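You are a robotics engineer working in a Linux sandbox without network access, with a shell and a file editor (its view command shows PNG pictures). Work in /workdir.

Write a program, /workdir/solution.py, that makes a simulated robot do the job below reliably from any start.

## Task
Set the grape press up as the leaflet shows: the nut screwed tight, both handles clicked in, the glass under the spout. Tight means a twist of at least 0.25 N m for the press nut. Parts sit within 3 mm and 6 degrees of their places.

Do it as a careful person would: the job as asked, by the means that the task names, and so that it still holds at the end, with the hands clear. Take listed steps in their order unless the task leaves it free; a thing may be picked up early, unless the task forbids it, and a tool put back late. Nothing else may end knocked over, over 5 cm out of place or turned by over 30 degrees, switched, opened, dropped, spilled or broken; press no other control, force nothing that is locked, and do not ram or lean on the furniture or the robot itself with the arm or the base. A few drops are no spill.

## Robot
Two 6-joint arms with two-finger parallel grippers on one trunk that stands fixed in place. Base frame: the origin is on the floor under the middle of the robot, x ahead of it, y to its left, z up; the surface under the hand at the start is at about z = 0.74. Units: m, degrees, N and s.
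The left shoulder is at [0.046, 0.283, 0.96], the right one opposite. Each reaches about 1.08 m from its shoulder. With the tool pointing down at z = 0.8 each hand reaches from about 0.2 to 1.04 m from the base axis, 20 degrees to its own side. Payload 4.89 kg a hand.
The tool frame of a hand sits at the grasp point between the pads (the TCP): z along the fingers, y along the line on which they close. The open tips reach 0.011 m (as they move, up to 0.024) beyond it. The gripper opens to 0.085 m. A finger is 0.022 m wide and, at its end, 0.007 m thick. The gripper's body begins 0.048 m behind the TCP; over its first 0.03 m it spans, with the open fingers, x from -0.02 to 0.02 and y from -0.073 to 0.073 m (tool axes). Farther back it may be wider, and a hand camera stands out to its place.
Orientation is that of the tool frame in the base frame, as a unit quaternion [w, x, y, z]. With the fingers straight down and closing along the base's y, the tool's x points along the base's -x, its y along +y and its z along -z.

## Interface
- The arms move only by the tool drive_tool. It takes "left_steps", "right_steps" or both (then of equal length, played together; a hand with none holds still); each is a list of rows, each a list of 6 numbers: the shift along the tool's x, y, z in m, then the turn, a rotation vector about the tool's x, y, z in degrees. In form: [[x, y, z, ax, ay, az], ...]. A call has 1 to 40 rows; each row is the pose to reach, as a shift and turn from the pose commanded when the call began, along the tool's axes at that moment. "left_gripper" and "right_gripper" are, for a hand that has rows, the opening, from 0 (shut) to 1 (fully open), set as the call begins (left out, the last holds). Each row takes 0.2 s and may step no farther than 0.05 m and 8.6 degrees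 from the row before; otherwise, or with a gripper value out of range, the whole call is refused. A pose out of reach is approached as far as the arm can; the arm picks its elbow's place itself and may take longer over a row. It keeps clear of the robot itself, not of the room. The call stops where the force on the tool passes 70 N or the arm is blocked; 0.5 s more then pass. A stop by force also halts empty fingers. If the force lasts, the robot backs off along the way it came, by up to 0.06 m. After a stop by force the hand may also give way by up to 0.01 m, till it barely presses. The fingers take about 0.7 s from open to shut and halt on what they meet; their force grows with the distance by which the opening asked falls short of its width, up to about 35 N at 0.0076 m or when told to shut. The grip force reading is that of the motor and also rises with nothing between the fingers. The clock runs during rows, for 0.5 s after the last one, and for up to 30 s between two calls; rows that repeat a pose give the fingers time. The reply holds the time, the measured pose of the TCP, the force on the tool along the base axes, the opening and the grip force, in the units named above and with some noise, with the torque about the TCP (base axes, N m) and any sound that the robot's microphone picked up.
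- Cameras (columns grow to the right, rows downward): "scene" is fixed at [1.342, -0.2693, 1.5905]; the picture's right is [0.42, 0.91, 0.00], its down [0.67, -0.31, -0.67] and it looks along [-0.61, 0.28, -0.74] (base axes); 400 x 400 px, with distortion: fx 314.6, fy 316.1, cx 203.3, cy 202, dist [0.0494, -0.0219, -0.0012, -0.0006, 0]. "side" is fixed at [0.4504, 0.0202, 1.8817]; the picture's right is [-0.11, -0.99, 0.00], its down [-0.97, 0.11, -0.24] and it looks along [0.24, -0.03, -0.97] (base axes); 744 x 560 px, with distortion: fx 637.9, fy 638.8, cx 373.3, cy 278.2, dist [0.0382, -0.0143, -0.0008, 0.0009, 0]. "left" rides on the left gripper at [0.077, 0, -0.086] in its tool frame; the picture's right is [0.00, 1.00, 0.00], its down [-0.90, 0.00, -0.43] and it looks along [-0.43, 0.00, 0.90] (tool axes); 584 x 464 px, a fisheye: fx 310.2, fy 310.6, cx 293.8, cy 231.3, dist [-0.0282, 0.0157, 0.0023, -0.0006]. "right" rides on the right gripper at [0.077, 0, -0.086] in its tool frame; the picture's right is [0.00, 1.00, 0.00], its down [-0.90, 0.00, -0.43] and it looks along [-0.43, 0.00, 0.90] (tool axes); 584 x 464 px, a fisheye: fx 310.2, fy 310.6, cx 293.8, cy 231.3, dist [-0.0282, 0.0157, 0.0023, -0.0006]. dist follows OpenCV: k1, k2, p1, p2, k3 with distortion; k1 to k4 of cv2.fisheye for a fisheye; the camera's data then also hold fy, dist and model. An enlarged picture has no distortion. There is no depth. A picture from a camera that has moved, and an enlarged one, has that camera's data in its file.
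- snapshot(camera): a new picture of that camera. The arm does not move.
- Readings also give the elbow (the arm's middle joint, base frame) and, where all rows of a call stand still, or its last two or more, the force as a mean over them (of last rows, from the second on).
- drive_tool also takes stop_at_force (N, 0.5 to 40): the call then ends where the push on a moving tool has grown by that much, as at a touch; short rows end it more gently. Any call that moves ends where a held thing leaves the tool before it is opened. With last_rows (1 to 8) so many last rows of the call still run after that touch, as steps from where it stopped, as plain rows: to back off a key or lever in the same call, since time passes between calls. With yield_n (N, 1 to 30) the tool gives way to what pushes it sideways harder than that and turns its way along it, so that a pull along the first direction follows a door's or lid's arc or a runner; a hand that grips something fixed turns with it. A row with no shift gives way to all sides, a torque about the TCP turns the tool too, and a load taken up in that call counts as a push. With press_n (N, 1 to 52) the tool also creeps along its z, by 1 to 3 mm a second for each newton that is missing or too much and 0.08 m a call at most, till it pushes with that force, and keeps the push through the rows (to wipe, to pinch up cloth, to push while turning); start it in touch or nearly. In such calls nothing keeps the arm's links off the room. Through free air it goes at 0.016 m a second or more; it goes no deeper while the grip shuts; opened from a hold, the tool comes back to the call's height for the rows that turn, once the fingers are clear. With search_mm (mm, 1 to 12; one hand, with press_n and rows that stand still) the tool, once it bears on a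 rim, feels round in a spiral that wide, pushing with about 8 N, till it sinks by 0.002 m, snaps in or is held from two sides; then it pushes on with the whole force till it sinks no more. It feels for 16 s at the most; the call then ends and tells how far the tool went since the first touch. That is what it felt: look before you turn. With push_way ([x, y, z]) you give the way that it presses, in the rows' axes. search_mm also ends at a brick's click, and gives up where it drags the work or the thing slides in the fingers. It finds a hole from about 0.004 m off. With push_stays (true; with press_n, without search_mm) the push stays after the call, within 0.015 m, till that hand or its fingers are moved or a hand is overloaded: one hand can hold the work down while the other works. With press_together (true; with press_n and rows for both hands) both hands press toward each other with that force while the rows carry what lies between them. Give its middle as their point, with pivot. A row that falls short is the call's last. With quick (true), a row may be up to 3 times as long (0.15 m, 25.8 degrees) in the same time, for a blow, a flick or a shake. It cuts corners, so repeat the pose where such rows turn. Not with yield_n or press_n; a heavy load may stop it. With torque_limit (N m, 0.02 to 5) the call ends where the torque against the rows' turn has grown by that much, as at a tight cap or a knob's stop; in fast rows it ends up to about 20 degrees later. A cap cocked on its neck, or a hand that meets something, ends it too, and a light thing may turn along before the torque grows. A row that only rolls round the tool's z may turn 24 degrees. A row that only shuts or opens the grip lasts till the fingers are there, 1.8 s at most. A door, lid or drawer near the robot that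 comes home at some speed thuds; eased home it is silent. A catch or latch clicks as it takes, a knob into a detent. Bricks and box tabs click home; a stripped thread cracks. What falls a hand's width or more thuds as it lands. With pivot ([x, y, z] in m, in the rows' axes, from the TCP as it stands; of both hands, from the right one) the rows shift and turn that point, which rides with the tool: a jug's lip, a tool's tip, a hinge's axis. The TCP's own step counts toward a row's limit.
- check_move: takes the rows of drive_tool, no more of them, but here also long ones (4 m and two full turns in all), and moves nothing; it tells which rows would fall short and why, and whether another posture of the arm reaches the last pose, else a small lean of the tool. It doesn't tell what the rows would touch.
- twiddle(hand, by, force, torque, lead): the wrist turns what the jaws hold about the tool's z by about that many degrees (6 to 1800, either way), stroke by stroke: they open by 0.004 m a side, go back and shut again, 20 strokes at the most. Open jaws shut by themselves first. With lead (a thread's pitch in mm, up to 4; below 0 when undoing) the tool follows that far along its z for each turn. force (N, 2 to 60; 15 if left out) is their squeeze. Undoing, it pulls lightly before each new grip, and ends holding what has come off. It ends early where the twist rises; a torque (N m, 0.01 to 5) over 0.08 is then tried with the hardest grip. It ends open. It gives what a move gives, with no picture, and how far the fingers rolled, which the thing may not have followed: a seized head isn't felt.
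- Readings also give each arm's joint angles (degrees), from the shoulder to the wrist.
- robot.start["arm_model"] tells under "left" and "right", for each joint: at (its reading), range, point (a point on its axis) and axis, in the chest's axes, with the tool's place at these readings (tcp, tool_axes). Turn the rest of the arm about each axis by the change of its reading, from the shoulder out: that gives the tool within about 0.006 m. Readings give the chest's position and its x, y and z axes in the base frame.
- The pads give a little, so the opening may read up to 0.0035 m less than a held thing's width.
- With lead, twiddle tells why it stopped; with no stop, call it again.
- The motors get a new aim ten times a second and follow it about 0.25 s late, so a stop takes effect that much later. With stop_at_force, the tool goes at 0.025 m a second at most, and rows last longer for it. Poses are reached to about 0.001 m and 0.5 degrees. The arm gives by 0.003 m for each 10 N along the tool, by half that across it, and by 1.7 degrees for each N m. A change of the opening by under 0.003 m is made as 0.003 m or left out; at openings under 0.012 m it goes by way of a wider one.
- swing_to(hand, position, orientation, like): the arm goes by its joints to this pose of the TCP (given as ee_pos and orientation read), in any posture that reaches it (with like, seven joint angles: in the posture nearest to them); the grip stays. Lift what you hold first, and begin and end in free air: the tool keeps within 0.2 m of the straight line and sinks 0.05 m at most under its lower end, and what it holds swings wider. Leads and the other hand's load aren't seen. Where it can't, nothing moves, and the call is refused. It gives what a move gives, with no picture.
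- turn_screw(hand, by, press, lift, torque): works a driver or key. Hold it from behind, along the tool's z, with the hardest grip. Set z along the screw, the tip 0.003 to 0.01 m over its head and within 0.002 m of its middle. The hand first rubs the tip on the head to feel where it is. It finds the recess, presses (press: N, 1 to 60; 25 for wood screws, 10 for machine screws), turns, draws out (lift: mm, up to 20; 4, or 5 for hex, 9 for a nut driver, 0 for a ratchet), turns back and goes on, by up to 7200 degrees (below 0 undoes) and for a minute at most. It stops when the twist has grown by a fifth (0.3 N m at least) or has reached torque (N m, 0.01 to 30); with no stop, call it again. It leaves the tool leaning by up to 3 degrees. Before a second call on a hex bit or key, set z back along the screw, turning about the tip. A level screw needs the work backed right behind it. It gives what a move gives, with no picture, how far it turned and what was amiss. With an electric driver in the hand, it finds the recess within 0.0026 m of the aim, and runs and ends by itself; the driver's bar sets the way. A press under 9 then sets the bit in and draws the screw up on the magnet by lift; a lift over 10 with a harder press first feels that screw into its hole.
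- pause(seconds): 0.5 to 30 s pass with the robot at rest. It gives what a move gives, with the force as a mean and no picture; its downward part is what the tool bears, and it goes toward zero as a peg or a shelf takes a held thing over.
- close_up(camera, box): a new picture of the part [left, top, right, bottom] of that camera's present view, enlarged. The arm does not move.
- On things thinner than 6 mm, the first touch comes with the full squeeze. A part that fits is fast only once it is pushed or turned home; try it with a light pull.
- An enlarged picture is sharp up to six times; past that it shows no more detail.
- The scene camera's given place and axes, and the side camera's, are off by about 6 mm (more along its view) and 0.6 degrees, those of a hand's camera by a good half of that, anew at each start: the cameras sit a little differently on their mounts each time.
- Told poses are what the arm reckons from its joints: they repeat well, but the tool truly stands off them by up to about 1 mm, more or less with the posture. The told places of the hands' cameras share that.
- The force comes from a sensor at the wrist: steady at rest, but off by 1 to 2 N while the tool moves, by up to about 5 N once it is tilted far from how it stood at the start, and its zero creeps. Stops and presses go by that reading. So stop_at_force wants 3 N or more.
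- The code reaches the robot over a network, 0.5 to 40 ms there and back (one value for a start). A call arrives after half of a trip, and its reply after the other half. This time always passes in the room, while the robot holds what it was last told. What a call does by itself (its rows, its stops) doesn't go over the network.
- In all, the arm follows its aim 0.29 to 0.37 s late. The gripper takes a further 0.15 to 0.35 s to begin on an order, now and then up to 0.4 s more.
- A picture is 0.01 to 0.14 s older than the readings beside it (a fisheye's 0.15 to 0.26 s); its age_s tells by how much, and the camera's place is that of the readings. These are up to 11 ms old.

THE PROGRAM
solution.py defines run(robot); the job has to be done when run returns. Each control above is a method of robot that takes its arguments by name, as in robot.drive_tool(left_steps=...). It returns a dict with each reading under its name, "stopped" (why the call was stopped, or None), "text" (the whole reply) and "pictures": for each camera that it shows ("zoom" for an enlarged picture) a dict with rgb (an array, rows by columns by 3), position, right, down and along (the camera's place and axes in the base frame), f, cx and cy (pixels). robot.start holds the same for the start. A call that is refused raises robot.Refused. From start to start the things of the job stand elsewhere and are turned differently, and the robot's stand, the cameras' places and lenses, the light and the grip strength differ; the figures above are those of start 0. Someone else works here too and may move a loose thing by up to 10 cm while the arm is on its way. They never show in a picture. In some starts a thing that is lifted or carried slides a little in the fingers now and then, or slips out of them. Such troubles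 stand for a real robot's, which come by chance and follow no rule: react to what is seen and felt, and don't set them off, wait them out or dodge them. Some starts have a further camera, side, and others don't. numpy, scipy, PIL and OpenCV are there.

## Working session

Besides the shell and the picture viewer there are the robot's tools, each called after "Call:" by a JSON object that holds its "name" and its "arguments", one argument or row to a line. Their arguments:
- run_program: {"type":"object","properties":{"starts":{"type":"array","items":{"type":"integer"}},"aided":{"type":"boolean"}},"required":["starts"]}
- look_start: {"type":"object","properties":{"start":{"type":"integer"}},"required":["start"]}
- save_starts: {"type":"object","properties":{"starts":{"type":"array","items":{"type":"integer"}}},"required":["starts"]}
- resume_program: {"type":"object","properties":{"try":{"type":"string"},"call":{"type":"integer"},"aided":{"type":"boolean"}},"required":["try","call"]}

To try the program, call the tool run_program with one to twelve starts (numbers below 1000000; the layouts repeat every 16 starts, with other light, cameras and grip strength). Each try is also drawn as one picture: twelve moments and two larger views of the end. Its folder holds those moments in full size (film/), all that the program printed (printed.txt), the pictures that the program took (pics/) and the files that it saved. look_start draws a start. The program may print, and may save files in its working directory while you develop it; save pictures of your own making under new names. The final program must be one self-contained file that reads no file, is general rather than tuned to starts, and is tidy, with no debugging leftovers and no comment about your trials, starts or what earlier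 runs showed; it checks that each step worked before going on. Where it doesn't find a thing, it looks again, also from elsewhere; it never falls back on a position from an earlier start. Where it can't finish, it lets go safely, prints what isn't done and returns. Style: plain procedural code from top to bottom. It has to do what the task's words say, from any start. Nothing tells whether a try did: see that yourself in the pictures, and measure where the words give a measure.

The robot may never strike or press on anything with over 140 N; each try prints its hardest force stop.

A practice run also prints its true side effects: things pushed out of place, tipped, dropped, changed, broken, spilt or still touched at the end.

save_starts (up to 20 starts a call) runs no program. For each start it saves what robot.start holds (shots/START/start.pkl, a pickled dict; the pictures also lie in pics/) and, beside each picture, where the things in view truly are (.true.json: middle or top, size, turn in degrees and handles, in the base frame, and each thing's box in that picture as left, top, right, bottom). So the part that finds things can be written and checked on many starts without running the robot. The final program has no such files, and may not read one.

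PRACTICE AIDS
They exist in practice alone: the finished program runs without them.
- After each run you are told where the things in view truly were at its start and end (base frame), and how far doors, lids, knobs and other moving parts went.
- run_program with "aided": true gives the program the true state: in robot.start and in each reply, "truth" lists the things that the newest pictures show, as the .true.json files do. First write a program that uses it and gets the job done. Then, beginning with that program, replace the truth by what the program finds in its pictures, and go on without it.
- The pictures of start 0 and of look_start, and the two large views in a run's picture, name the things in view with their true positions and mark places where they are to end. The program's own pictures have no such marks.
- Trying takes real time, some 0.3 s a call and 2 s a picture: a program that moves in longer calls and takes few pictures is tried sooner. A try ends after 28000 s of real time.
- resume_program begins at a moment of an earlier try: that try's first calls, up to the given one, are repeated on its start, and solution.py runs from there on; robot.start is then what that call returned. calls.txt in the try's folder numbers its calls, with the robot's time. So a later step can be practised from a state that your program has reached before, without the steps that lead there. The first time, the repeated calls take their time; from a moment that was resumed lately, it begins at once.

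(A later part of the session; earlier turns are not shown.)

Call:
{"name": "run_program", "arguments": {
  "starts": [141,142,143,144,145,146,147,148,149,150,151,152],
  "aided": true
}}

```text
start 141: the program ran to its end; ended at 1493 s after 639 calls; force stops 0; side effects: none; picture: runs/030_start141/film.png
truly, at the start (base frame, m): grape press middle [0.63, 0.1, 0.853], turned -90.0 degrees; half round board middle [0.447, 0.265, 0.76], turned 103.0 degrees; half round board middle [0.492, -0.092, 0.766], turned 89.0 degrees; notched block middle [0.668, 0.343, 0.761], turned -18.0 degrees; notched block middle [0.77, -0.047, 0.76], turned -121.0 degrees; notched block middle [0.792, 0.302, 0.749], turned 97.0 degrees; notched block middle [0.708, -0.138, 0.761], turned 158.0 degrees; thrust plate middle [0.446, 0.494, 0.758], turned 6.0 degrees; brass grate middle [0.63, -0.252, 0.771], turned -90.0 degrees; tasting glass middle [0.458, -0.246, 0.766], turned -109.0 degrees; press nut middle [0.75, -0.237, 0.764], turned -177.0 degrees; press handle middle [0.646, 0.438, 0.761], turned 161.0 degrees; press handle middle [0.578, 0.43, 0.761], turned -178.0 degrees; dark press parts board middle [0.63, -0.182, 0.752], turned -90.0 degrees; pale press parts board middle [0.613, 0.394, 0.754], turned -88.0 degrees
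truly, at the end (base frame, m): grape press middle [0.63, 0.1, 0.853], turned -90.0 degrees; half round board middle [0.66, 0.135, 0.884], turned -90.0 degrees; half round board middle [0.599, 0.135, 0.884], turned 89.0 degrees; notched block middle [0.629, 0.108, 0.902], turned 0.0 degrees; notched block middle [0.63, 0.162, 0.902], turned 180.0 degrees; notched block middle [0.602, 0.135, 0.915], turned -89.0 degrees; notched block middle [0.657, 0.135, 0.915], turned -89.0 degrees; thrust plate middle [0.629, 0.134, 0.934], turned -45.0 degrees; brass grate middle [0.63, 0.043, 0.837], turned -90.0 degrees; tasting glass middle [0.631, 0.002, 0.78], turned -22.0 degrees; press nut middle [0.63, 0.135, 0.956], turned -120.0 degrees; press handle middle [0.605, 0.094, 0.979], turned 137.0 degrees; press handle middle [0.654, 0.177, 0.979], turned -166.0 degrees; pale press parts board middle [0.613, 0.394, 0.754], turned -88.0 degrees
truly, parts that move: blue gift box left back ear turns from 90 (shut) to 0 (open) degrees: 0 at the start, 0 to 0 on the way, 0 at the end; blue gift box left outer wall turns from 90 (shut) to 0 (open) degrees: -0 at the start, -0 to -0 on the way, -0 at the end; blue gift box left inner wall turns from 90 (shut) to 0 (open) degrees: 0 at the start, 0 to 0 on the way, 0 at the end; blue gift box left wall top turns from 90 (shut) to 0 (open) degrees: 0 at the start, 0 to 0 on the way, 0 at the end; blue gift box left lid wing turns from 90 (shut) to 0 (open) degrees: 0 at the start, 0 to 0 on the way, 0 at the end
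open 0

start 142: the program ran to its end; ended at 1582 s after 660 calls; force stops 0; side effects: none; picture: runs/030_start142/film.png
truly, at the start (base frame, m): grape press middle [0.68, -0.05, 0.853], turned -90.0 degrees; half round board middle [0.489, 0.165, 0.754], turned -100.0 degrees; half round board middle [0.503, -0.233, 0.761], turned 112.0 degrees; notched block middle [0.757, 0.334, 0.761], turned -85.0 degrees; notched block middle [0.635, -0.308, 0.761], turned 94.0 degrees; notched block middle [0.685, 0.218, 0.761], turned 3.0 degrees; notched block middle [0.803, -0.275, 0.761], turned -150.0 degrees; thrust plate middle [0.529, 0.293, 0.761], turned -146.0 degrees; brass grate middle [0.662, -0.414, 0.771], turned -92.0 degrees; tasting glass middle [0.544, -0.417, 0.778], turned -124.0 degrees; press nut middle [0.769, -0.458, 0.764], turned -45.0 degrees; press handle middle [0.68, 0.262, 0.761], turned -135.0 degrees; press handle middle [0.804, 0.334, 0.761], turned -163.0 degrees; dark press parts board middle [0.665, -0.344, 0.752], turned -92.0 degrees; pale press parts board middle [0.68, 0.232, 0.754], turned -90.0 degrees
truly, at the end (base frame, m): grape press middle [0.68, -0.05, 0.853], turned -90.0 degrees; half round board middle [0.649, -0.015, 0.884], turned 90.0 degrees; half round board middle [0.71, -0.015, 0.884], turned -90.0 degrees; notched block middle [0.653, -0.014, 0.915], turned -90.0 degrees; notched block middle [0.705, -0.014, 0.915], turned -90.0 degrees; notched block middle [0.68, -0.041, 0.902], turned 0.0 degrees; notched block middle [0.68, 0.013, 0.902], turned 180.0 degrees; thrust plate middle [0.679, -0.014, 0.934], turned -174.0 degrees; brass grate middle [0.68, -0.108, 0.837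], turned 90.0 degrees; tasting glass middle [0.68, -0.148, 0.78], turned -17.0 degrees; press nut middle [0.68, -0.015, 0.956], turned 62.0 degrees; press handle middle [0.657, -0.057, 0.979], turned 143.0 degrees; press handle middle [0.703, 0.027, 0.979], turned 175.0 degrees; dark press parts board middle [0.665, -0.344, 0.752], turned -92.0 degrees
truly, parts that move: blue gift box back wall turns from 90 (shut) to 0 (open) degrees: -0 at the start, -0 to -0 on the way, -0 at the end; blue gift box left lid wing turns from 90 (shut) to 0 (open) degrees: 0 at the start, 0 to 0 on the way, 0 at the end; blue gift box left back ear turns from 90 (shut) to 0 (open) degrees: 0 at the start, 0 to 0 on the way, 0 at the end; blue gift box left wall top turns from 90 (shut) to 0 (open) degrees: 0 at the start, 0 to 0 on the way, 0 at the end
open 0

start 143: the program ran to its end; ended at 1438 s after 641 calls; force stops 0; side effects: none; picture: runs/030_start143/film.png
truly, at the start (base frame, m): grape press middle [0.63, -0.05, 0.853], turned -90.0 degrees; half round board middle [0.49, 0.189, 0.766], turned 133.0 degrees; half round board middle [0.488, -0.313, 0.766], turned -38.0 degrees; notched block middle [0.718, 0.212, 0.761], turned 84.0 degrees; notched block middle [0.777, -0.44, 0.761], turned -11.0 degrees; notched block middle [0.613, 0.205, 0.761], turned 160.0 degrees; notched block middle [0.682, -0.247, 0.761], turned 163.0 degrees; thrust plate middle [0.519, 0.345, 0.762], turned -5.0 degrees; brass grate middle [0.63, -0.402, 0.771], turned -90.0 degrees; tasting glass middle [0.552, -0.442, 0.778], turned -78.0 degrees; press nut middle [0.743, -0.351, 0.764], turned -17.0 degrees; press handle middle [0.59, 0.288, 0.761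], turned -156.0 degrees; press handle middle [0.692, 0.304, 0.761], turned 103.0 degrees; pale press parts board middle [0.614, 0.237, 0.754], turned -89.0 degrees; dark press parts board middle [0.63, -0.332, 0.752], turned -90.0 degrees
truly, at the end (base frame, m): grape press middle [0.63, -0.05, 0.853], turned -90.0 degrees; half round board middle [0.661, -0.015, 0.884], turned -91.0 degrees; half round board middle [0.6, -0.016, 0.884], turned 90.0 degrees; notched block middle [0.631, 0.011, 0.902], turned 0.0 degrees; notched block middle [0.657, -0.016, 0.915], turned 91.0 degrees; notched block middle [0.631, -0.042, 0.902], turned -180.0 degrees; notched block middle [0.604, -0.016, 0.915], turned -90.0 degrees; thrust plate middle [0.631, -0.015, 0.934], turned -39.0 degrees; brass grate middle [0.63, -0.107, 0.837], turned 90.0 degrees; tasting glass middle [0.63, -0.148, 0.78], turned 27.0 degrees; press nut middle [0.63, -0.015, 0.956], turned 62.0 degrees; press handle middle [0.607, -0.057, 0.979], turned 144.0 degrees; press handle middle [0.653, 0.028, 0.979], turned 55.0 degrees; dark press parts board middle [0.63, -0.332, 0.752], turned -90.0 degrees
truly, parts that move: blue gift box left back ear turns from 90 (shut) to 0 (open) degrees: 0 at the start, 0 to 0 on the way, 0 at the end; blue gift box left outer wall turns from 90 (shut) to 0 (open) degrees: -0 at the start, -0 to -0 on the way, -0 at the end; blue gift box left lid wing turns from 90 (shut) to 0 (open) degrees: 0 at the start, 0 to 0 on the way, 0 at the end
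open 0

start 144: the program ran to its end; ended at 1241 s after 544 calls; force stops 0; side effects: none; picture: runs/030_start144/film.png
truly, at the start (base frame, m): grape press middle [0.666, -0.011, 0.853], turned 177.0 degrees; half round board middle [0.611, 0.258, 0.759], turned 96.0 degrees; half round board middle [0.622, -0.211, 0.764], turned -40.0 degrees; notched block middle [0.823, 0.386, 0.761], turned 0.0 degrees; notched block middle [0.761, -0.249, 0.761], turned 66.0 degrees; notched block middle [0.819, 0.333, 0.761], turned -172.0 degrees; notched block middle [0.908, -0.163, 0.761], turned 131.0 degrees; thrust plate middle [0.635, 0.381, 0.761], turned -88.0 degrees; brass grate middle [0.78, -0.352, 0.771], turned -90.0 degrees; tasting glass middle [0.618, -0.375, 0.773], turned -168.0 degrees; press nut middle [0.857, -0.39, 0.764], turned -173.0 degrees; press handle middle [0.919, 0.285, 0.761], turned 116.0 degrees; press handle middle [0.88, 0.233, 0.761], turned 163.0 degrees; dark press parts board middle [0.78, -0.282, 0.752], turned -90.0 degrees; pale press parts board middle [0.785, 0.278, 0.754], turned -89.0 degrees
truly, at the end (base frame, m): grape press middle [0.666, -0.011, 0.853], turned 177.0 degrees; half round board middle [0.702, 0.018, 0.884], turned -3.0 degrees; half round board middle [0.699, -0.043, 0.884], turned 177.0 degrees; notched block middle [0.702, 0.015, 0.915], turned 177.0 degrees; notched block middle [0.674, -0.011, 0.902], turned 86.0 degrees; notched block middle [0.7, -0.04, 0.915], turned -4.0 degrees; notched block middle [0.728, -0.014, 0.902], turned 87.0 degrees; thrust plate middle [0.701, -0.013, 0.934], turned -132.0 degrees; brass grate middle [0.61, -0.007, 0.837],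 turned -3.0 degrees; tasting glass middle [0.568, -0.005, 0.78], turned -152.0 degrees; press nut middle [0.701, -0.013, 0.956], turned 128.0 degrees; press handle middle [0.672, 0.025, 0.979], turned 63.0 degrees; press handle middle [0.73, -0.051, 0.979], turned 168.0 degrees
truly, parts that move: blue gift box left back ear turns from 90 (shut) to 0 (open) degrees: 0 at the start, 0 to 0 on the way, 0 at the end; blue gift box left outer wall turns from 90 (shut) to 0 (open) degrees: -0 at the start, -0 to -0 on the way, -0 at the end; blue gift box left wall top turns from 90 (shut) to 0 (open) degrees: 0 at the start, 0 to 0 on the way, 0 at the end; blue gift box left inner wall turns from 90 (shut) to 0 (open) degrees: 0 at the start, 0 to 0 on the way, 0 at the end; blue gift box right inner wall turns from 90 (shut) to 0 (open) degrees: 0 at the start, 0 to 0 on the way, 0 at the end
open 0

start 145: the program ran to its end; ended at 1281 s after 561 calls; force stops 0; side effects: none; picture: runs/030_start145/film.png
truly, at the start (base frame, m): grape press middle [0.657, -0.058, 0.853], turned -178.0 degrees; half round board middle [0.625, 0.206, 0.766], turned -103.0 degrees; half round board middle [0.544, -0.263, 0.754], turned 128.0 degrees; notched block middle [0.705, 0.177, 0.761], turned -90.0 degrees; notched block middle [0.681, -0.272, 0.761], turned -118.0 degrees; notched block middle [0.809, 0.186, 0.761], turned 38.0 degrees; notched block middle [0.854, -0.267, 0.761], turned -133.0 degrees; thrust plate middle [0.656, 0.339, 0.762], turned 142.0 degrees; brass grate middle [0.737, -0.401, 0.771], turned -96.0 degrees; tasting glass middle [0.652, -0.393, 0.778], turned -96.0 degrees; press nut middle [0.825, -0.417, 0.764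], turned 2.0 degrees; press handle middle [0.883, 0.3, 0.756], turned -11.0 degrees; press handle middle [0.796, 0.301, 0.761], turned -136.0 degrees; pale press parts board middle [0.73, 0.232, 0.754], turned -90.0 degrees; dark press parts board middle [0.743, -0.332, 0.752], turned -96.0 degrees
truly, at the end (base frame, m): grape press middle [0.657, -0.058, 0.853], turned -178.0 degrees; half round board middle [0.691, -0.027, 0.884], turned 2.0 degrees; half round board middle [0.693, -0.088, 0.884], turned -178.0 degrees; notched block middle [0.72, -0.056, 0.902], turned -88.0 degrees; notched block middle [0.666, -0.059, 0.902], turned -88.0 degrees; notched block middle [0.692, -0.031, 0.915], turned 2.0 degrees; notched block middle [0.694, -0.085, 0.915], turned -178.0 degrees; thrust plate middle [0.693, -0.058, 0.934], turned 125.0 degrees; brass grate middle [0.601, -0.06, 0.837], turned 2.0 degrees; tasting glass middle [0.559, -0.061, 0.78], turned -91.0 degrees; press nut middle [0.692, -0.057, 0.956], turned -25.0 degrees; press handle middle [0.736, -0.078, 0.979], turned -150.0 degrees; press handle middle [0.649, -0.037, 0.979], turned 40.0 degrees
truly, parts that move: blue gift box left inner wall turns from 90 (shut) to 0 (open) degrees: 0 at the start, 0 to 0 on the way, 0 at the end
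open 0

start 146: the program ran to its end; ended at 1331 s after 562 calls; force stops 0; side effects: none; picture: runs/030_start146/film.png
truly, at the start (base frame, m): grape press middle [0.647, 0.052, 0.853], turned -1.0 degrees; half round board middle [0.497, 0.238, 0.76], turned 46.0 degrees; half round board middle [0.561, -0.135, 0.766], turned -168.0 degrees; notched block middle [0.81, 0.28, 0.761], turned 48.0 degrees; notched block middle [0.803, -0.204, 0.761], turned 92.0 degrees; notched block middle [0.795, 0.4, 0.761], turned 136.0 degrees; notched block middle [0.716, -0.213, 0.761], turned 91.0 degrees; thrust plate middle [0.543, 0.393, 0.762], turned 166.0 degrees; brass grate middle [0.662, -0.299, 0.771], turned -93.0 degrees; tasting glass middle [0.526, -0.31, 0.778], turned -156.0 degrees; press nut middle [0.799, -0.327, 0.764], turned 25.0 degrees; press handle middle [0.691, 0.28, 0.761], turned 165.0 degrees; press handle middle [0.745, 0.252, 0.761], turned -169.0 degrees; pale press parts board middle [0.68, 0.332, 0.754], turned -90.0 degrees; dark press parts board middle [0.665, -0.229, 0.752], turned -93.0 degrees; press leaflet middle [0.984, 0.238, 0.873], turned -90.0 degrees
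truly, at the end (base frame, m): grape press middle [0.647, 0.053, 0.853], turned -1.0 degrees; half round board middle [0.611, 0.023, 0.884], turned 179.0 degrees; half round board middle [0.613, 0.084, 0.884], turned -2.0 degrees; notched block middle [0.639, 0.052, 0.902], turned -91.0 degrees; notched block middle [0.585, 0.054, 0.902], turned 89.0 degrees; notched block middle [0.614, 0.08, 0.915], turned 179.0 degrees; notched block middle [0.612, 0.026, 0.915], turned -1.0 degrees; thrust plate middle [0.612, 0.053, 0.934], turned 123.0 degrees; brass grate middle [0.704, 0.052, 0.837], turned -1.0 degrees; tasting glass middle [0.745, 0.051, 0.78], turned 5.0 degrees; press nut middle [0.612, 0.053, 0.956], turned -49.0 degrees; press handle middle [0.58, 0.089, 0.979], turned 152.0 degrees; press handle middle [0.643, 0.017, 0.979], turned 154.0 degrees; pale press parts board middle [0.68, 0.332, 0.754], turned -90.0 degrees
truly, parts that move: blue gift box back wall turns from 90 (shut) to 0 (open) degrees: -0 at the start, -0 to -0 on the way, -0 at the end; blue gift box left back ear turns from 90 (shut) to 0 (open) degrees: 0 at the start, 0 to 0 on the way, 0 at the end; blue gift box left wall top turns from 90 (shut) to 0 (open) degrees: 0 at the start, 0 to 0 on the way, 0 at the end; blue gift box tuck flap turns from 90 (shut) to 0 (open) degrees: -0 at the start, -0 to -0 on the way, -0 at the end
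open 0

start 147: the program ran to its end; ended at 1352 s after 583 calls; force stops 0; side effects: none; picture: runs/030_start147/film.png
truly, at the start (base frame, m): grape press middle [0.63, 0.1, 0.853], turned -90.0 degrees; half round board middle [0.491, 0.363, 0.766], turned -19.0 degrees; half round board middle [0.442, -0.081, 0.754], turned 87.0 degrees; notched block middle [0.62, 0.342, 0.761], turned 73.0 degrees; notched block middle [0.587, -0.093, 0.761], turned -166.0 degrees; notched block middle [0.765, 0.329, 0.761], turned 60.0 degrees; notched block middle [0.726, -0.269, 0.761], turned 157.0 degrees; thrust plate middle [0.517, 0.471, 0.762], turned 115.0 degrees; brass grate middle [0.63, -0.252, 0.771], turned -90.0 degrees; tasting glass middle [0.532, -0.308, 0.778], turned -72.0 degrees; press nut middle [0.76, -0.14, 0.764], turned -115.0 degrees; press handle middle [0.687, 0.314, 0.761], turned 109.0 degrees; press handle middle [0.698, 0.391, 0.761], turned -166.0 degrees; pale press parts board middle [0.63, 0.382, 0.754], turned -90.0 degrees; dark press parts board middle [0.63, -0.182, 0.752], turned -90.0 degrees; press leaflet middle [0.915, 0.295, 0.873], turned -91.0 degrees
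truly, at the end (base frame, m): grape press middle [0.63, 0.1, 0.853], turned -90.0 degrees; half round board middle [0.66, 0.135, 0.884], turned -90.0 degrees; half round board middle [0.6, 0.134, 0.884], turned 90.0 degrees; notched block middle [0.63, 0.108, 0.902], turned 0.0 degrees; notched block middle [0.63, 0.162, 0.902], turned -180.0 degrees; notched block middle [0.657, 0.135, 0.915], turned -90.0 degrees; notched block middle [0.603, 0.135, 0.915], turned -91.0 degrees; thrust plate middle [0.63, 0.135, 0.934], turned 85.0 degrees; brass grate middle [0.63, 0.043, 0.837], turned -90.0 degrees; tasting glass middle [0.631, 0.001, 0.78], turned 26.0 degrees; press nut middle [0.63, 0.135, 0.956], turned -138.0 degrees; press handle middle [0.594, 0.103, 0.979], turned 154.0 degrees; press handle middle [0.666, 0.167, 0.979], turned 154.0 degrees; pale press parts board middle [0.63, 0.382, 0.754], turned -90.0 degrees
truly, parts that move: blue gift box left back ear turns from 90 (shut) to 0 (open) degrees: 0 at the start, 0 to 0 on the way, 0 at the end; blue gift box left outer wall turns from 90 (shut) to 0 (open) degrees: -0 at the start, -0 to -0 on the way, -0 at the end; blue gift box back wall turns from 90 (shut) to 0 (open) degrees: -0 at the start, -0 to -0 on the way, -0 at the end; blue gift box lid turns from 90 (shut) to 0 (open) degrees: -0 at the start, -0 to -0 on the way, -0 at the end; blue gift box left lid wing turns from 90 (shut) to 0 (open) degrees: 0 at the start, 0 to 0 on the way, 0 at the end
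open 0

start 148: the program ran to its end; ended at 1298 s after 563 calls; force stops 0; side effects: none; picture: runs/030_start148/film.png
truly, at the start (base frame, m): grape press middle [0.78, 0.0, 0.853], turned -90.0 degrees; half round board middle [0.637, 0.224, 0.766], turned -114.0 degrees; half round board middle [0.659, -0.242, 0.766], turned 30.0 degrees; notched block middle [0.845, 0.401, 0.761], turned 47.0 degrees; notched block middle [0.753, -0.235, 0.761], turned -89.0 degrees; notched block middle [0.852, 0.23, 0.761], turned 59.0 degrees; notched block middle [0.834, -0.208, 0.761], turned 151.0 degrees; thrust plate middle [0.592, 0.373, 0.757], turned 98.0 degrees; brass grate middle [0.779, -0.36, 0.771], turned -89.0 degrees; tasting glass middle [0.617, -0.407, 0.773], turned -28.0 degrees; press nut middle [0.934, -0.353, 0.762], turned 141.0 degrees; press handle middle [0.798, 0.316, 0.761], turned 111.0 degrees; press handle middle [0.783, 0.264, 0.761], turned 172.0 degrees; pale press parts board middle [0.768, 0.295, 0.754], turned -91.0 degrees; dark press parts board middle [0.778, -0.29, 0.752], turned -89.0 degrees
truly, at the end (base frame, m): grape press middle [0.78, 0.0, 0.853], turned -90.0 degrees; half round board middle [0.75, 0.035, 0.884], turned 90.0 degrees; half round board middle [0.811, 0.034, 0.884], turned -90.0 degrees; notched block middle [0.754, 0.035, 0.915], turned 91.0 degrees; notched block middle [0.807, 0.034, 0.915], turned -89.0 degrees; notched block middle [0.78, 0.008, 0.902], turned 0.0 degrees; notched block middle [0.78, 0.062, 0.902], turned -180.0 degrees; thrust plate middle [0.78, 0.035, 0.934], turned 68.0 degrees; brass grate middle [0.78, -0.058, 0.837], turned 90.0 degrees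; tasting glass middle [0.78, -0.099, 0.78], turned 83.0 degrees; press nut middle [0.78, 0.035, 0.956], turned -117.0 degrees; press handle middle [0.802, 0.078, 0.979], turned 131.0 degrees; press handle middle [0.759, -0.008, 0.979], turned 164.0 degrees
truly, parts that move: blue gift box left back ear turns from 90 (shut) to 0 (open) degrees: 0 at the start, 0 to 0 on the way, 0 at the end; blue gift box left lid wing turns from 90 (shut) to 0 (open) degrees: 0 at the start, 0 to 0 on the way, 0 at the end; blue gift box left inner wall turns from 90 (shut) to 0 (open) degrees: 0 at the start, 0 to 0 on the way, 0 at the end; blue gift box left wall top turns from 90 (shut) to 0 (open) degrees: 0 at the start, 0 to 0 on the way, 0 at the end
open 0

start 149: the program ran to its end; ended at 1301 s after 562 calls; force stops 0; side effects: none; picture: runs/030_start149/film.png
truly, at the start (base frame, m): grape press middle [0.764, -0.055, 0.853], turned -90.0 degrees; half round board middle [0.574, 0.122, 0.762], turned -77.0 degrees; half round board middle [0.572, -0.223, 0.764], turned 2.0 degrees; notched block middle [0.86, 0.341, 0.761], turned -89.0 degrees; notched block middle [0.773, -0.337, 0.761], turned 179.0 degrees; notched block middle [0.867, 0.18, 0.761], turned 72.0 degrees; notched block middle [0.737, -0.253, 0.761], turned -90.0 degrees; thrust plate middle [0.594, 0.37, 0.76], turned -134.0 degrees; brass grate middle [0.73, -0.402, 0.771], turned -90.0 degrees; tasting glass middle [0.653, -0.436, 0.778], turned 101.0 degrees; press nut middle [0.848, -0.283, 0.764], turned -6.0 degrees; press handle middle [0.671, 0.241, 0.761], turned -168.0 degrees; press handle middle [0.674, 0.127, 0.761], turned 85.0 degrees; dark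 press parts board middle [0.73, -0.332, 0.752], turned -90.0 degrees; pale press parts board middle [0.739, 0.239, 0.754], turned -93.0 degrees
truly, at the end (base frame, m): grape press middle [0.764, -0.055, 0.853], turned -90.0 degrees; half round board middle [0.794, -0.02, 0.884], turned -90.0 degrees; half round board middle [0.734, -0.02, 0.884], turned 90.0 degrees; notched block middle [0.737, -0.019, 0.915], turned 90.0 degrees; notched block middle [0.791, -0.019, 0.915], turned -91.0 degrees; notched block middle [0.764, -0.046, 0.902], turned 0.0 degrees; notched block middle [0.764, 0.008, 0.902], turned 180.0 degrees; thrust plate middle [0.763, -0.019, 0.934], turned -174.0 degrees; brass grate middle [0.763, -0.112, 0.837], turned 90.0 degrees; tasting glass middle [0.763, -0.153, 0.78], turned -163.0 degrees; press nut middle [0.764, -0.02, 0.956], turned 43.0 degrees; press handle middle [0.799, 0.013, 0.979], turned 152.0 degrees; press handle middle [0.729, -0.053, 0.979], turned 156.0 degrees
truly, parts that move: blue gift box front wall turns from 90 (shut) to 0 (open) degrees: 0 at the start, 0 to 0 on the way, 0 at the end; blue gift box left outer wall turns from 90 (shut) to 0 (open) degrees: -0 at the start, -0 to -0 on the way, -0 at the end; blue gift box left inner wall turns from 90 (shut) to 0 (open) degrees: 0 at the start, 0 to 0 on the way, 0 at the end; blue gift box left wall top turns from 90 (shut) to 0 (open) degrees: 0 at the start, 0 to 0 on the way, 0 at the end
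open 0

start 150: the program ran to its end; ended at 1307 s after 575 calls; force stops 0; side effects: none; picture: runs/030_start150/film.png
truly, at the start (base frame, m): grape press middle [0.73, 0.1, 0.853], turned -90.0 degrees; half round board middle [0.621, 0.336, 0.766], turned -91.0 degrees; half round board middle [0.607, -0.129, 0.766], turned -147.0 degrees; notched block middle [0.816, 0.47, 0.761], turned 145.0 degrees; notched block middle [0.707, -0.18, 0.761], turned 75.0 degrees; notched block middle [0.885, 0.295, 0.749], turned -101.0 degrees; notched block middle [0.854, -0.109, 0.761], turned 131.0 degrees; thrust plate middle [0.619, 0.469, 0.762], turned -115.0 degrees; brass grate middle [0.737, -0.262, 0.771], turned -90.0 degrees; tasting glass middle [0.603, -0.26, 0.778], turned 37.0 degrees; press nut middle [0.9, -0.243, 0.758], turned -68.0 degrees; press handle middle [0.795, 0.37, 0.761], turned 89.0 degrees; press handle middle [0.822, 0.318, 0.761], turned 76.0 degrees; pale press parts board middle [0.721, 0.392, 0.754], turned -91.0 degrees; dark press parts board middle [0.737, -0.192, 0.752], turned -90.0 degrees
truly, at the end (base frame, m): grape press middle [0.729, 0.1, 0.853], turned -90.0 degrees; half round board middle [0.76, 0.135, 0.884], turned -90.0 degrees; half round board middle [0.699, 0.136, 0.884], turned 90.0 degrees; notched block middle [0.702, 0.136, 0.915], turned 90.0 degrees; notched block middle [0.757, 0.135, 0.915], turned 90.0 degrees; notched block middle [0.729, 0.108, 0.902], turned 0.0 degrees; notched block middle [0.73, 0.162, 0.902], turned 180.0 degrees; thrust plate middle [0.729, 0.135, 0.934], turned -149.0 degrees; brass grate middle [0.73, 0.044, 0.837], turned -90.0 degrees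; tasting glass middle [0.73, 0.002, 0.78], turned 124.0 degrees; press nut middle [0.729, 0.135, 0.956], turned 36.0 degrees; press handle middle [0.768, 0.163, 0.979], turned 75.0 degrees; press handle middle [0.69, 0.107, 0.979], turned 75.0 degrees; pale press parts board middle [0.721, 0.392, 0.754], turned -91.0 degrees
truly, parts that move: blue gift box back wall turns from 90 (shut) to 0 (open) degrees: -0 at the start, -0 to -0 on the way, -0 at the end; blue gift box left back ear turns from 90 (shut) to 0 (open) degrees: 0 at the start, 0 to 0 on the way, 0 at the end; blue gift box left lid wing turns from 90 (shut) to 0 (open) degrees: 0 at the start, 0 to 0 on the way, 0 at the end
open 0

start 151: the program ran to its end; ended at 1286 s after 567 calls; force stops 0; side effects: none; picture: runs/030_start151/film.png
truly, at the start (base frame, m): grape press middle [0.687, -0.034, 0.853], turned -177.0 degrees; half round board middle [0.638, 0.2, 0.766], turned -149.0 degrees; half round board middle [0.634, -0.311, 0.766], turned 123.0 degrees; notched block middle [0.749, 0.215, 0.761], turned 84.0 degrees; notched block middle [0.885, -0.454, 0.761], turned -117.0 degrees; notched block middle [0.864, 0.097, 0.76], turned -86.0 degrees; notched block middle [0.879, -0.244, 0.761], turned 96.0 degrees; thrust plate middle [0.631, 0.337, 0.761], turned 141.0 degrees; brass grate middle [0.749, -0.412, 0.771], turned -87.0 degrees; tasting glass middle [0.638, -0.459, 0.778], turned -22.0 degrees; press nut middle [0.758, -0.243, 0.764], turned -94.0 degrees; press handle middle [0.885, 0.234, 0.761], turned 77.0 degrees; press handle middle [0.909, 0.168, 0.761], turned 155.0 degrees; dark press parts board middle [0.745, -0.342, 0.752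], turned -87.0 degrees; pale press parts board middle [0.78, 0.232, 0.754], turned -90.0 degrees
truly, at the end (base frame, m): grape press middle [0.687, -0.034, 0.853], turned -177.0 degrees; half round board middle [0.721, -0.002, 0.884], turned 3.0 degrees; half round board middle [0.724, -0.063, 0.884], turned -177.0 degrees; notched block middle [0.749, -0.032, 0.902], turned -87.0 degrees; notched block middle [0.721, -0.006, 0.915], turned -176.0 degrees; notched block middle [0.696, -0.034, 0.902], turned -87.0 degrees; notched block middle [0.723, -0.06, 0.915], turned -177.0 degrees; thrust plate middle [0.723, -0.032, 0.934], turned 127.0 degrees; brass grate middle [0.63, -0.038, 0.837], turned 4.0 degrees; tasting glass middle [0.59, -0.039, 0.78], turned -6.0 degrees; press nut middle [0.722, -0.032, 0.956], turned 158.0 degrees; press handle middle [0.678, -0.014, 0.979], turned -48.0 degrees; press handle middle [0.767, -0.05, 0.979], turned 116.0 degrees
truly, parts that move: blue gift box left wall top turns from 90 (shut) to 0 (open) degrees: 0 at the start, 0 to 0 on the way, 0 at the end; blue gift box left inner wall turns from 90 (shut) to 0 (open) degrees: 0 at the start, 0 to 0 on the way, 0 at the end
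open 0

start 152: the program ran to its end; ended at 1463 s after 621 calls; force stops 0; side effects: none; picture: runs/030_start152/film.png
truly, at the start (base frame, m): grape press middle [0.671, 0.059, 0.853], turned -9.0 degrees; half round board middle [0.623, 0.266, 0.766], turned -179.0 degrees; half round board middle [0.579, -0.144, 0.766], turned -91.0 degrees; notched block middle [0.842, 0.227, 0.761], turned 178.0 degrees; notched block middle [0.695, -0.174, 0.761], turned -85.0 degrees; notched block middle [0.76, 0.277, 0.761], turned -90.0 degrees; notched block middle [0.754, -0.154, 0.761], turned -112.0 degrees; thrust plate middle [0.659, 0.393, 0.762], turned -111.0 degrees; brass grate middle [0.73, -0.296, 0.771], turned -85.0 degrees; tasting glass middle [0.553, -0.304, 0.766], turned -153.0 degrees; press nut middle [0.888, -0.236, 0.758], turned -116.0 degrees; press handle middle [0.82, 0.431, 0.761], turned -146.0 degrees; press handle middle [0.72, 0.265, 0.761], turned 142.0 degrees; dark press parts board middle [0.725, -0.226, 0.752], turned -85.0 degrees; pale press parts board middle [0.73, 0.332, 0.754], turned -90.0 degrees
truly, at the end (base frame, m): grape press middle [0.737, 0.061, 0.853], turned -8.0 degrees; half round board middle [0.706, 0.096, 0.884], turned -8.0 degrees; half round board middle [0.698, 0.036, 0.884], turned 172.0 degrees; notched block middle [0.729, 0.062, 0.902], turned 82.0 degrees; notched block middle [0.706, 0.092, 0.915], turned 171.0 degrees; notched block middle [0.699, 0.039, 0.915], turned -9.0 degrees; notched block middle [0.676, 0.069, 0.902], turned -99.0 degrees; thrust plate middle [0.702, 0.066, 0.934], turned -118.0 degrees; brass grate middle [0.793, 0.052, 0.837],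 turned 172.0 degrees; tasting glass middle [0.834, 0.047, 0.78], turned 134.0 degrees; press nut middle [0.702, 0.066, 0.956], turned 117.0 degrees; press handle middle [0.724, 0.023, 0.979], turned -175.0 degrees; press handle middle [0.68, 0.109, 0.979], turned 65.0 degrees
truly, parts that move: blue gift box left outer wall turns from 90 (shut) to 0 (open) degrees: -0 at the start, -0 to -0 on the way, -0 at the end; blue gift box left wall top turns from 90 (shut) to 0 (open) degrees: 0 at the start, 0 to 0 on the way, 0 at the end
open 0
```

```bash
cd /workdir && ls && wc -l src/* && cat build.py && cat x_dev.py && cat x_s1.py
```

```text
ba.py
build.py
c1.py
c2.pkl
c2.py
c3.py
cal.pkl
cal0.pkl
chk.py
d1.py
d10.py
d11.py
d12.py
d13.py
d14.py
d15.py
d16.py
d17.py
d18.py
d19.py
d2.py
d20.py
d21.py
d22.py
d23.py
d24.py
d25.py
d26.py
d3.py
d4.py
d5.py
d6.py
d7.py
d8.py
d9.py
dev.py
e1.py
e2.py
e3.py
e4.py
e9.py
ed.py
found0.pkl
found1.pkl
found10.pkl
found11.pkl
found12.pkl
found13.pkl
found14.pkl
found15.pkl
found2.pkl
found3.pkl
found4.pkl
found5.pkl
found6.pkl
found7.pkl
found8.pkl
found9.pkl
h1.py
held.py
held2.pkl
held2.py
inhand0.pkl
inhand1.pkl
lg.py
lst.py
m1.pkl
m1.py
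m2.py
m3.py
m4.pkl
m4.py
m5.py
meas.py
mont.py
o1.txt
o2.txt
off.py
pfit.py
pics
pv.py
rec.py
refits.py
runs
shots
sl.py
solution.py
src
src_ctx10
src_ctx2
src_ctx3
src_ctx4
src_ctx5
src_ctx6
src_ctx7
src_ctx8
src_ctx9
start0
t1.py
t10.py
t11.py
t12.py
t13.py
t14.py
t2.py
t3.py
t4.py
t5.py
t6.py
t7.py
t8.py
t9.py
tri.py
v
x_base.py
x_dev.py
x_rec.py
x_s1.py
x_s2.py
x_s3.py
x_s4.py
x_s5.py
x_s6.py
x_s7.py
    95 src/10_head.py
   124 src/20_mesh.py
    69 src/30_parts.py
    88 src/35_kinds.py
   174 src/40_fit.py
   212 src/45_search.py
   261 src/50_arm.py
   335 src/60_find.py
   488 src/70_hold.py
   348 src/80_steps.py
  2194 total
"""build.py [tail files] [run_dir:label]"""
import sys,glob,pickle,zlib,base64
s=''.join(open(f).read().rstrip('\n')+'\n\n\n' for f in sorted(glob.glob('/workdir/src/*.py')))
state=None
for f in sys.argv[1:]:
    if ':' in f:
        d,l=f.split(':');st=pickle.load(open(f'/workdir/runs/{d}/states.pkl','rb'))[l];print('resume at call',st['calls'])
        state=base64.b64encode(zlib.compress(pickle.dumps(st))).decode()
    else: s+=open(f).read().rstrip('\n')+'\n\n\n'
if len(sys.argv)>1: s+='STATE = %r\n'%state
open('/workdir/solution.py','w').write(s.rstrip('\n')+'\n')
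import pickle, base64, zlib, time, traceback, io, types
np.set_printoptions(suppress=True, linewidth=200)
def show(pose): return '%s yaw %.1f tilt %.1f' % (np.round(pose[:3, 3] * 1000, 1), heading(pose[:3, 0]), angle_between(pose[:3, 2], UP))
def step_text(a, b): return '[%s]' % ' '.join('%.1f' % v for v in difference(a, b) * [1000, 1000, 1000, 57, 57, 57])
ALL_KINDS = {k.name: k for k in (PRESS_KIND, LEAFLET_KIND, BOARD_KIND) + SEARCH_ORDER}
DEV = Record(cap=1500, calls=0, pics=[], states={}, last_truth=None, t0=time.time())

say = print
LOG = open('log.txt', 'w')
def print(*a): say(*a, file=LOG, flush=True)

class Proxy:
    def __init__(self, robot):
        self.real = robot; self.start = robot.start; self.Refused = robot.Refused
    def __getattr__(self, name):
        def call(**k):
            if DEV.calls > DEV.cap: raise OSError('call cap')
            r = getattr(self.real, name)(**k); DEV.calls += 1
            extra = [l for l in r['text'].split('\n') if not l.startswith(('left_', 'right_', 'chest', 'time', 'truth', 'stopped')) and 'joints allow' not in l]
            if name == 'close_up':
                DEV.last_truth = r.get('truth')
            elif r.get('stopped') and 'as was asked' not in r['stopped'] or extra:
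                print('   [%d %s: %s | %s]' % (DEV.calls, name, (r.get('stopped') or '').split('; the commanded')[0], extra))
            return r
        return call

plain_view = make_view
def make_view(picture):
    v = plain_view(picture); v.rgb = picture['rgb']; return v

plain_look = look
def look(arm, *a):
    v = plain_look(arm, *a); job = arm.job
    DEV.pics.append(dict(call=DEV.calls, jpg=cv2.imencode('.jpg', vars(v).pop('rgb'), [cv2.IMWRITE_JPEG_QUALITY, 98, cv2.IMWRITE_JPEG_SAMPLING_FACTOR, cv2.IMWRITE_JPEG_SAMPLING_FACTOR_444])[1], camera=v.camera, f=v.f, centre=v.centre, tool=v.tool, hand=arm.name, mount=arm.mount,
                         opening=arm.opening, truth=DEV.last_truth, held=arm.held.kind.name if arm.held else None, grasp=arm.grasp,
                         things=[(t.kind.name, t.pose) for t in job.things if t.kind and t.pose is not None]))
    note = ''
    if arm.held and DEV.last_truth:
        pose = v.tool @ arm.grasp; c = apply(pose, arm.held.model.middle)
        t = min(DEV.last_truth, key=lambda t: np.linalg.norm(c - t['centre']))
        note = 'TRUE held off (tool axes) %s tilt %s (thought %.0f)' % (((t['centre'] - c) @ v.tool[:3, :3] * 1000).round(1), t['tilt'], angle_between(pose[:3, 2], UP))
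    print('   (pic %d call %d t=%.0f)' % (len(DEV.pics) - 1, DEV.calls, job.reply['time']), note)
    return v

def registry():
    reg = {n: v for n, v in globals().items() if n.isupper() and n != 'DEV' and isinstance(v, Record) or isinstance(v, types.FunctionType)}
    reg['Record'] = Record
    for k in PART_KINDS: reg.update({'%s/%d' % (k.name, i): g for i, g in enumerate(k.grips)})
    return reg

def freeze(job, label):
    if label.startswith('setback') and 'RuntimeError' not in traceback.format_exc(): print(traceback.format_exc())
    names = {id(v): n for n, v in registry().items()}; names[id(job.robot)] = 'robot'
    f = io.BytesIO(); p = pickle.Pickler(f); p.persistent_id = lambda o: names.get(id(o))
    reply, job.reply = job.reply, {k: v for k, v in job.reply.items() if k not in ('pictures', 'truth')}
    p.dump(job); job.reply = reply
    while label in DEV.states: label += 'x'
    DEV.states[label] = dict(calls=DEV.calls, job=f.getvalue()); print('== STATE', label, 'call', DEV.calls, 't', job.reply['time'], 'real', round(time.time() - DEV.t0), 'cpu', round(time.process_time()))
    pickle.dump(DEV.states, open('states.pkl', 'wb'))

def thaw(robot, st):
    reg = registry(); reg['robot'] = robot
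    u = pickle.Unpickler(io.BytesIO(st['job'])); u.persistent_load = reg.__getitem__
    DEV.calls = st['calls']
    return u.load()

def run(robot):
    robot = Proxy(robot)
    try:
        job = thaw(robot, pickle.loads(zlib.decompress(base64.b64decode(STATE)))) if STATE else make_job(robot)
        script(job)
        say('open', len(open_seats(job)))
    except Exception:
        print(traceback.format_exc()); say(traceback.format_exc()[-120:]); freeze(job, 'crash')
    finally:
        pickle.dump(DEV.pics, open('pics.pkl', 'wb'))
def final_truth(job):
    pic = job.robot.start['pictures']['scene']; h, w = pic['rgb'].shape[:2]
    T = job.robot.close_up(camera='scene', box=[0, 0, w - 1, h - 1]).get('truth')
    if not T: return
    press = [t for t in T if t['name'] == 'grape press'][0]
    believed = job.press.pose; c = apply(believed, (0.035, 0, 0))
    print('FINAL press believed-true', ((c - press['centre'])[:2] * 1000).round(1), round((heading(believed[:3, 0]) - press['yaw'] + 180) % 360 - 180, 1))
    for t in sorted(T, key=lambda t: t['centre'][2]):
        if t is not press and 'board' != t['name'][-5:] or 'half' in t['name']:
            print('FINAL %-18s' % t['name'], (apply(inverse(believed), t['centre']) * 1000).round(1), 'yaw', round((t['yaw'] - heading(believed[:3, 0]) + 180) % 360 - 180), 'tilt', t['tilt'])

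def script(job):
    work(job)
    final_truth(job)
```

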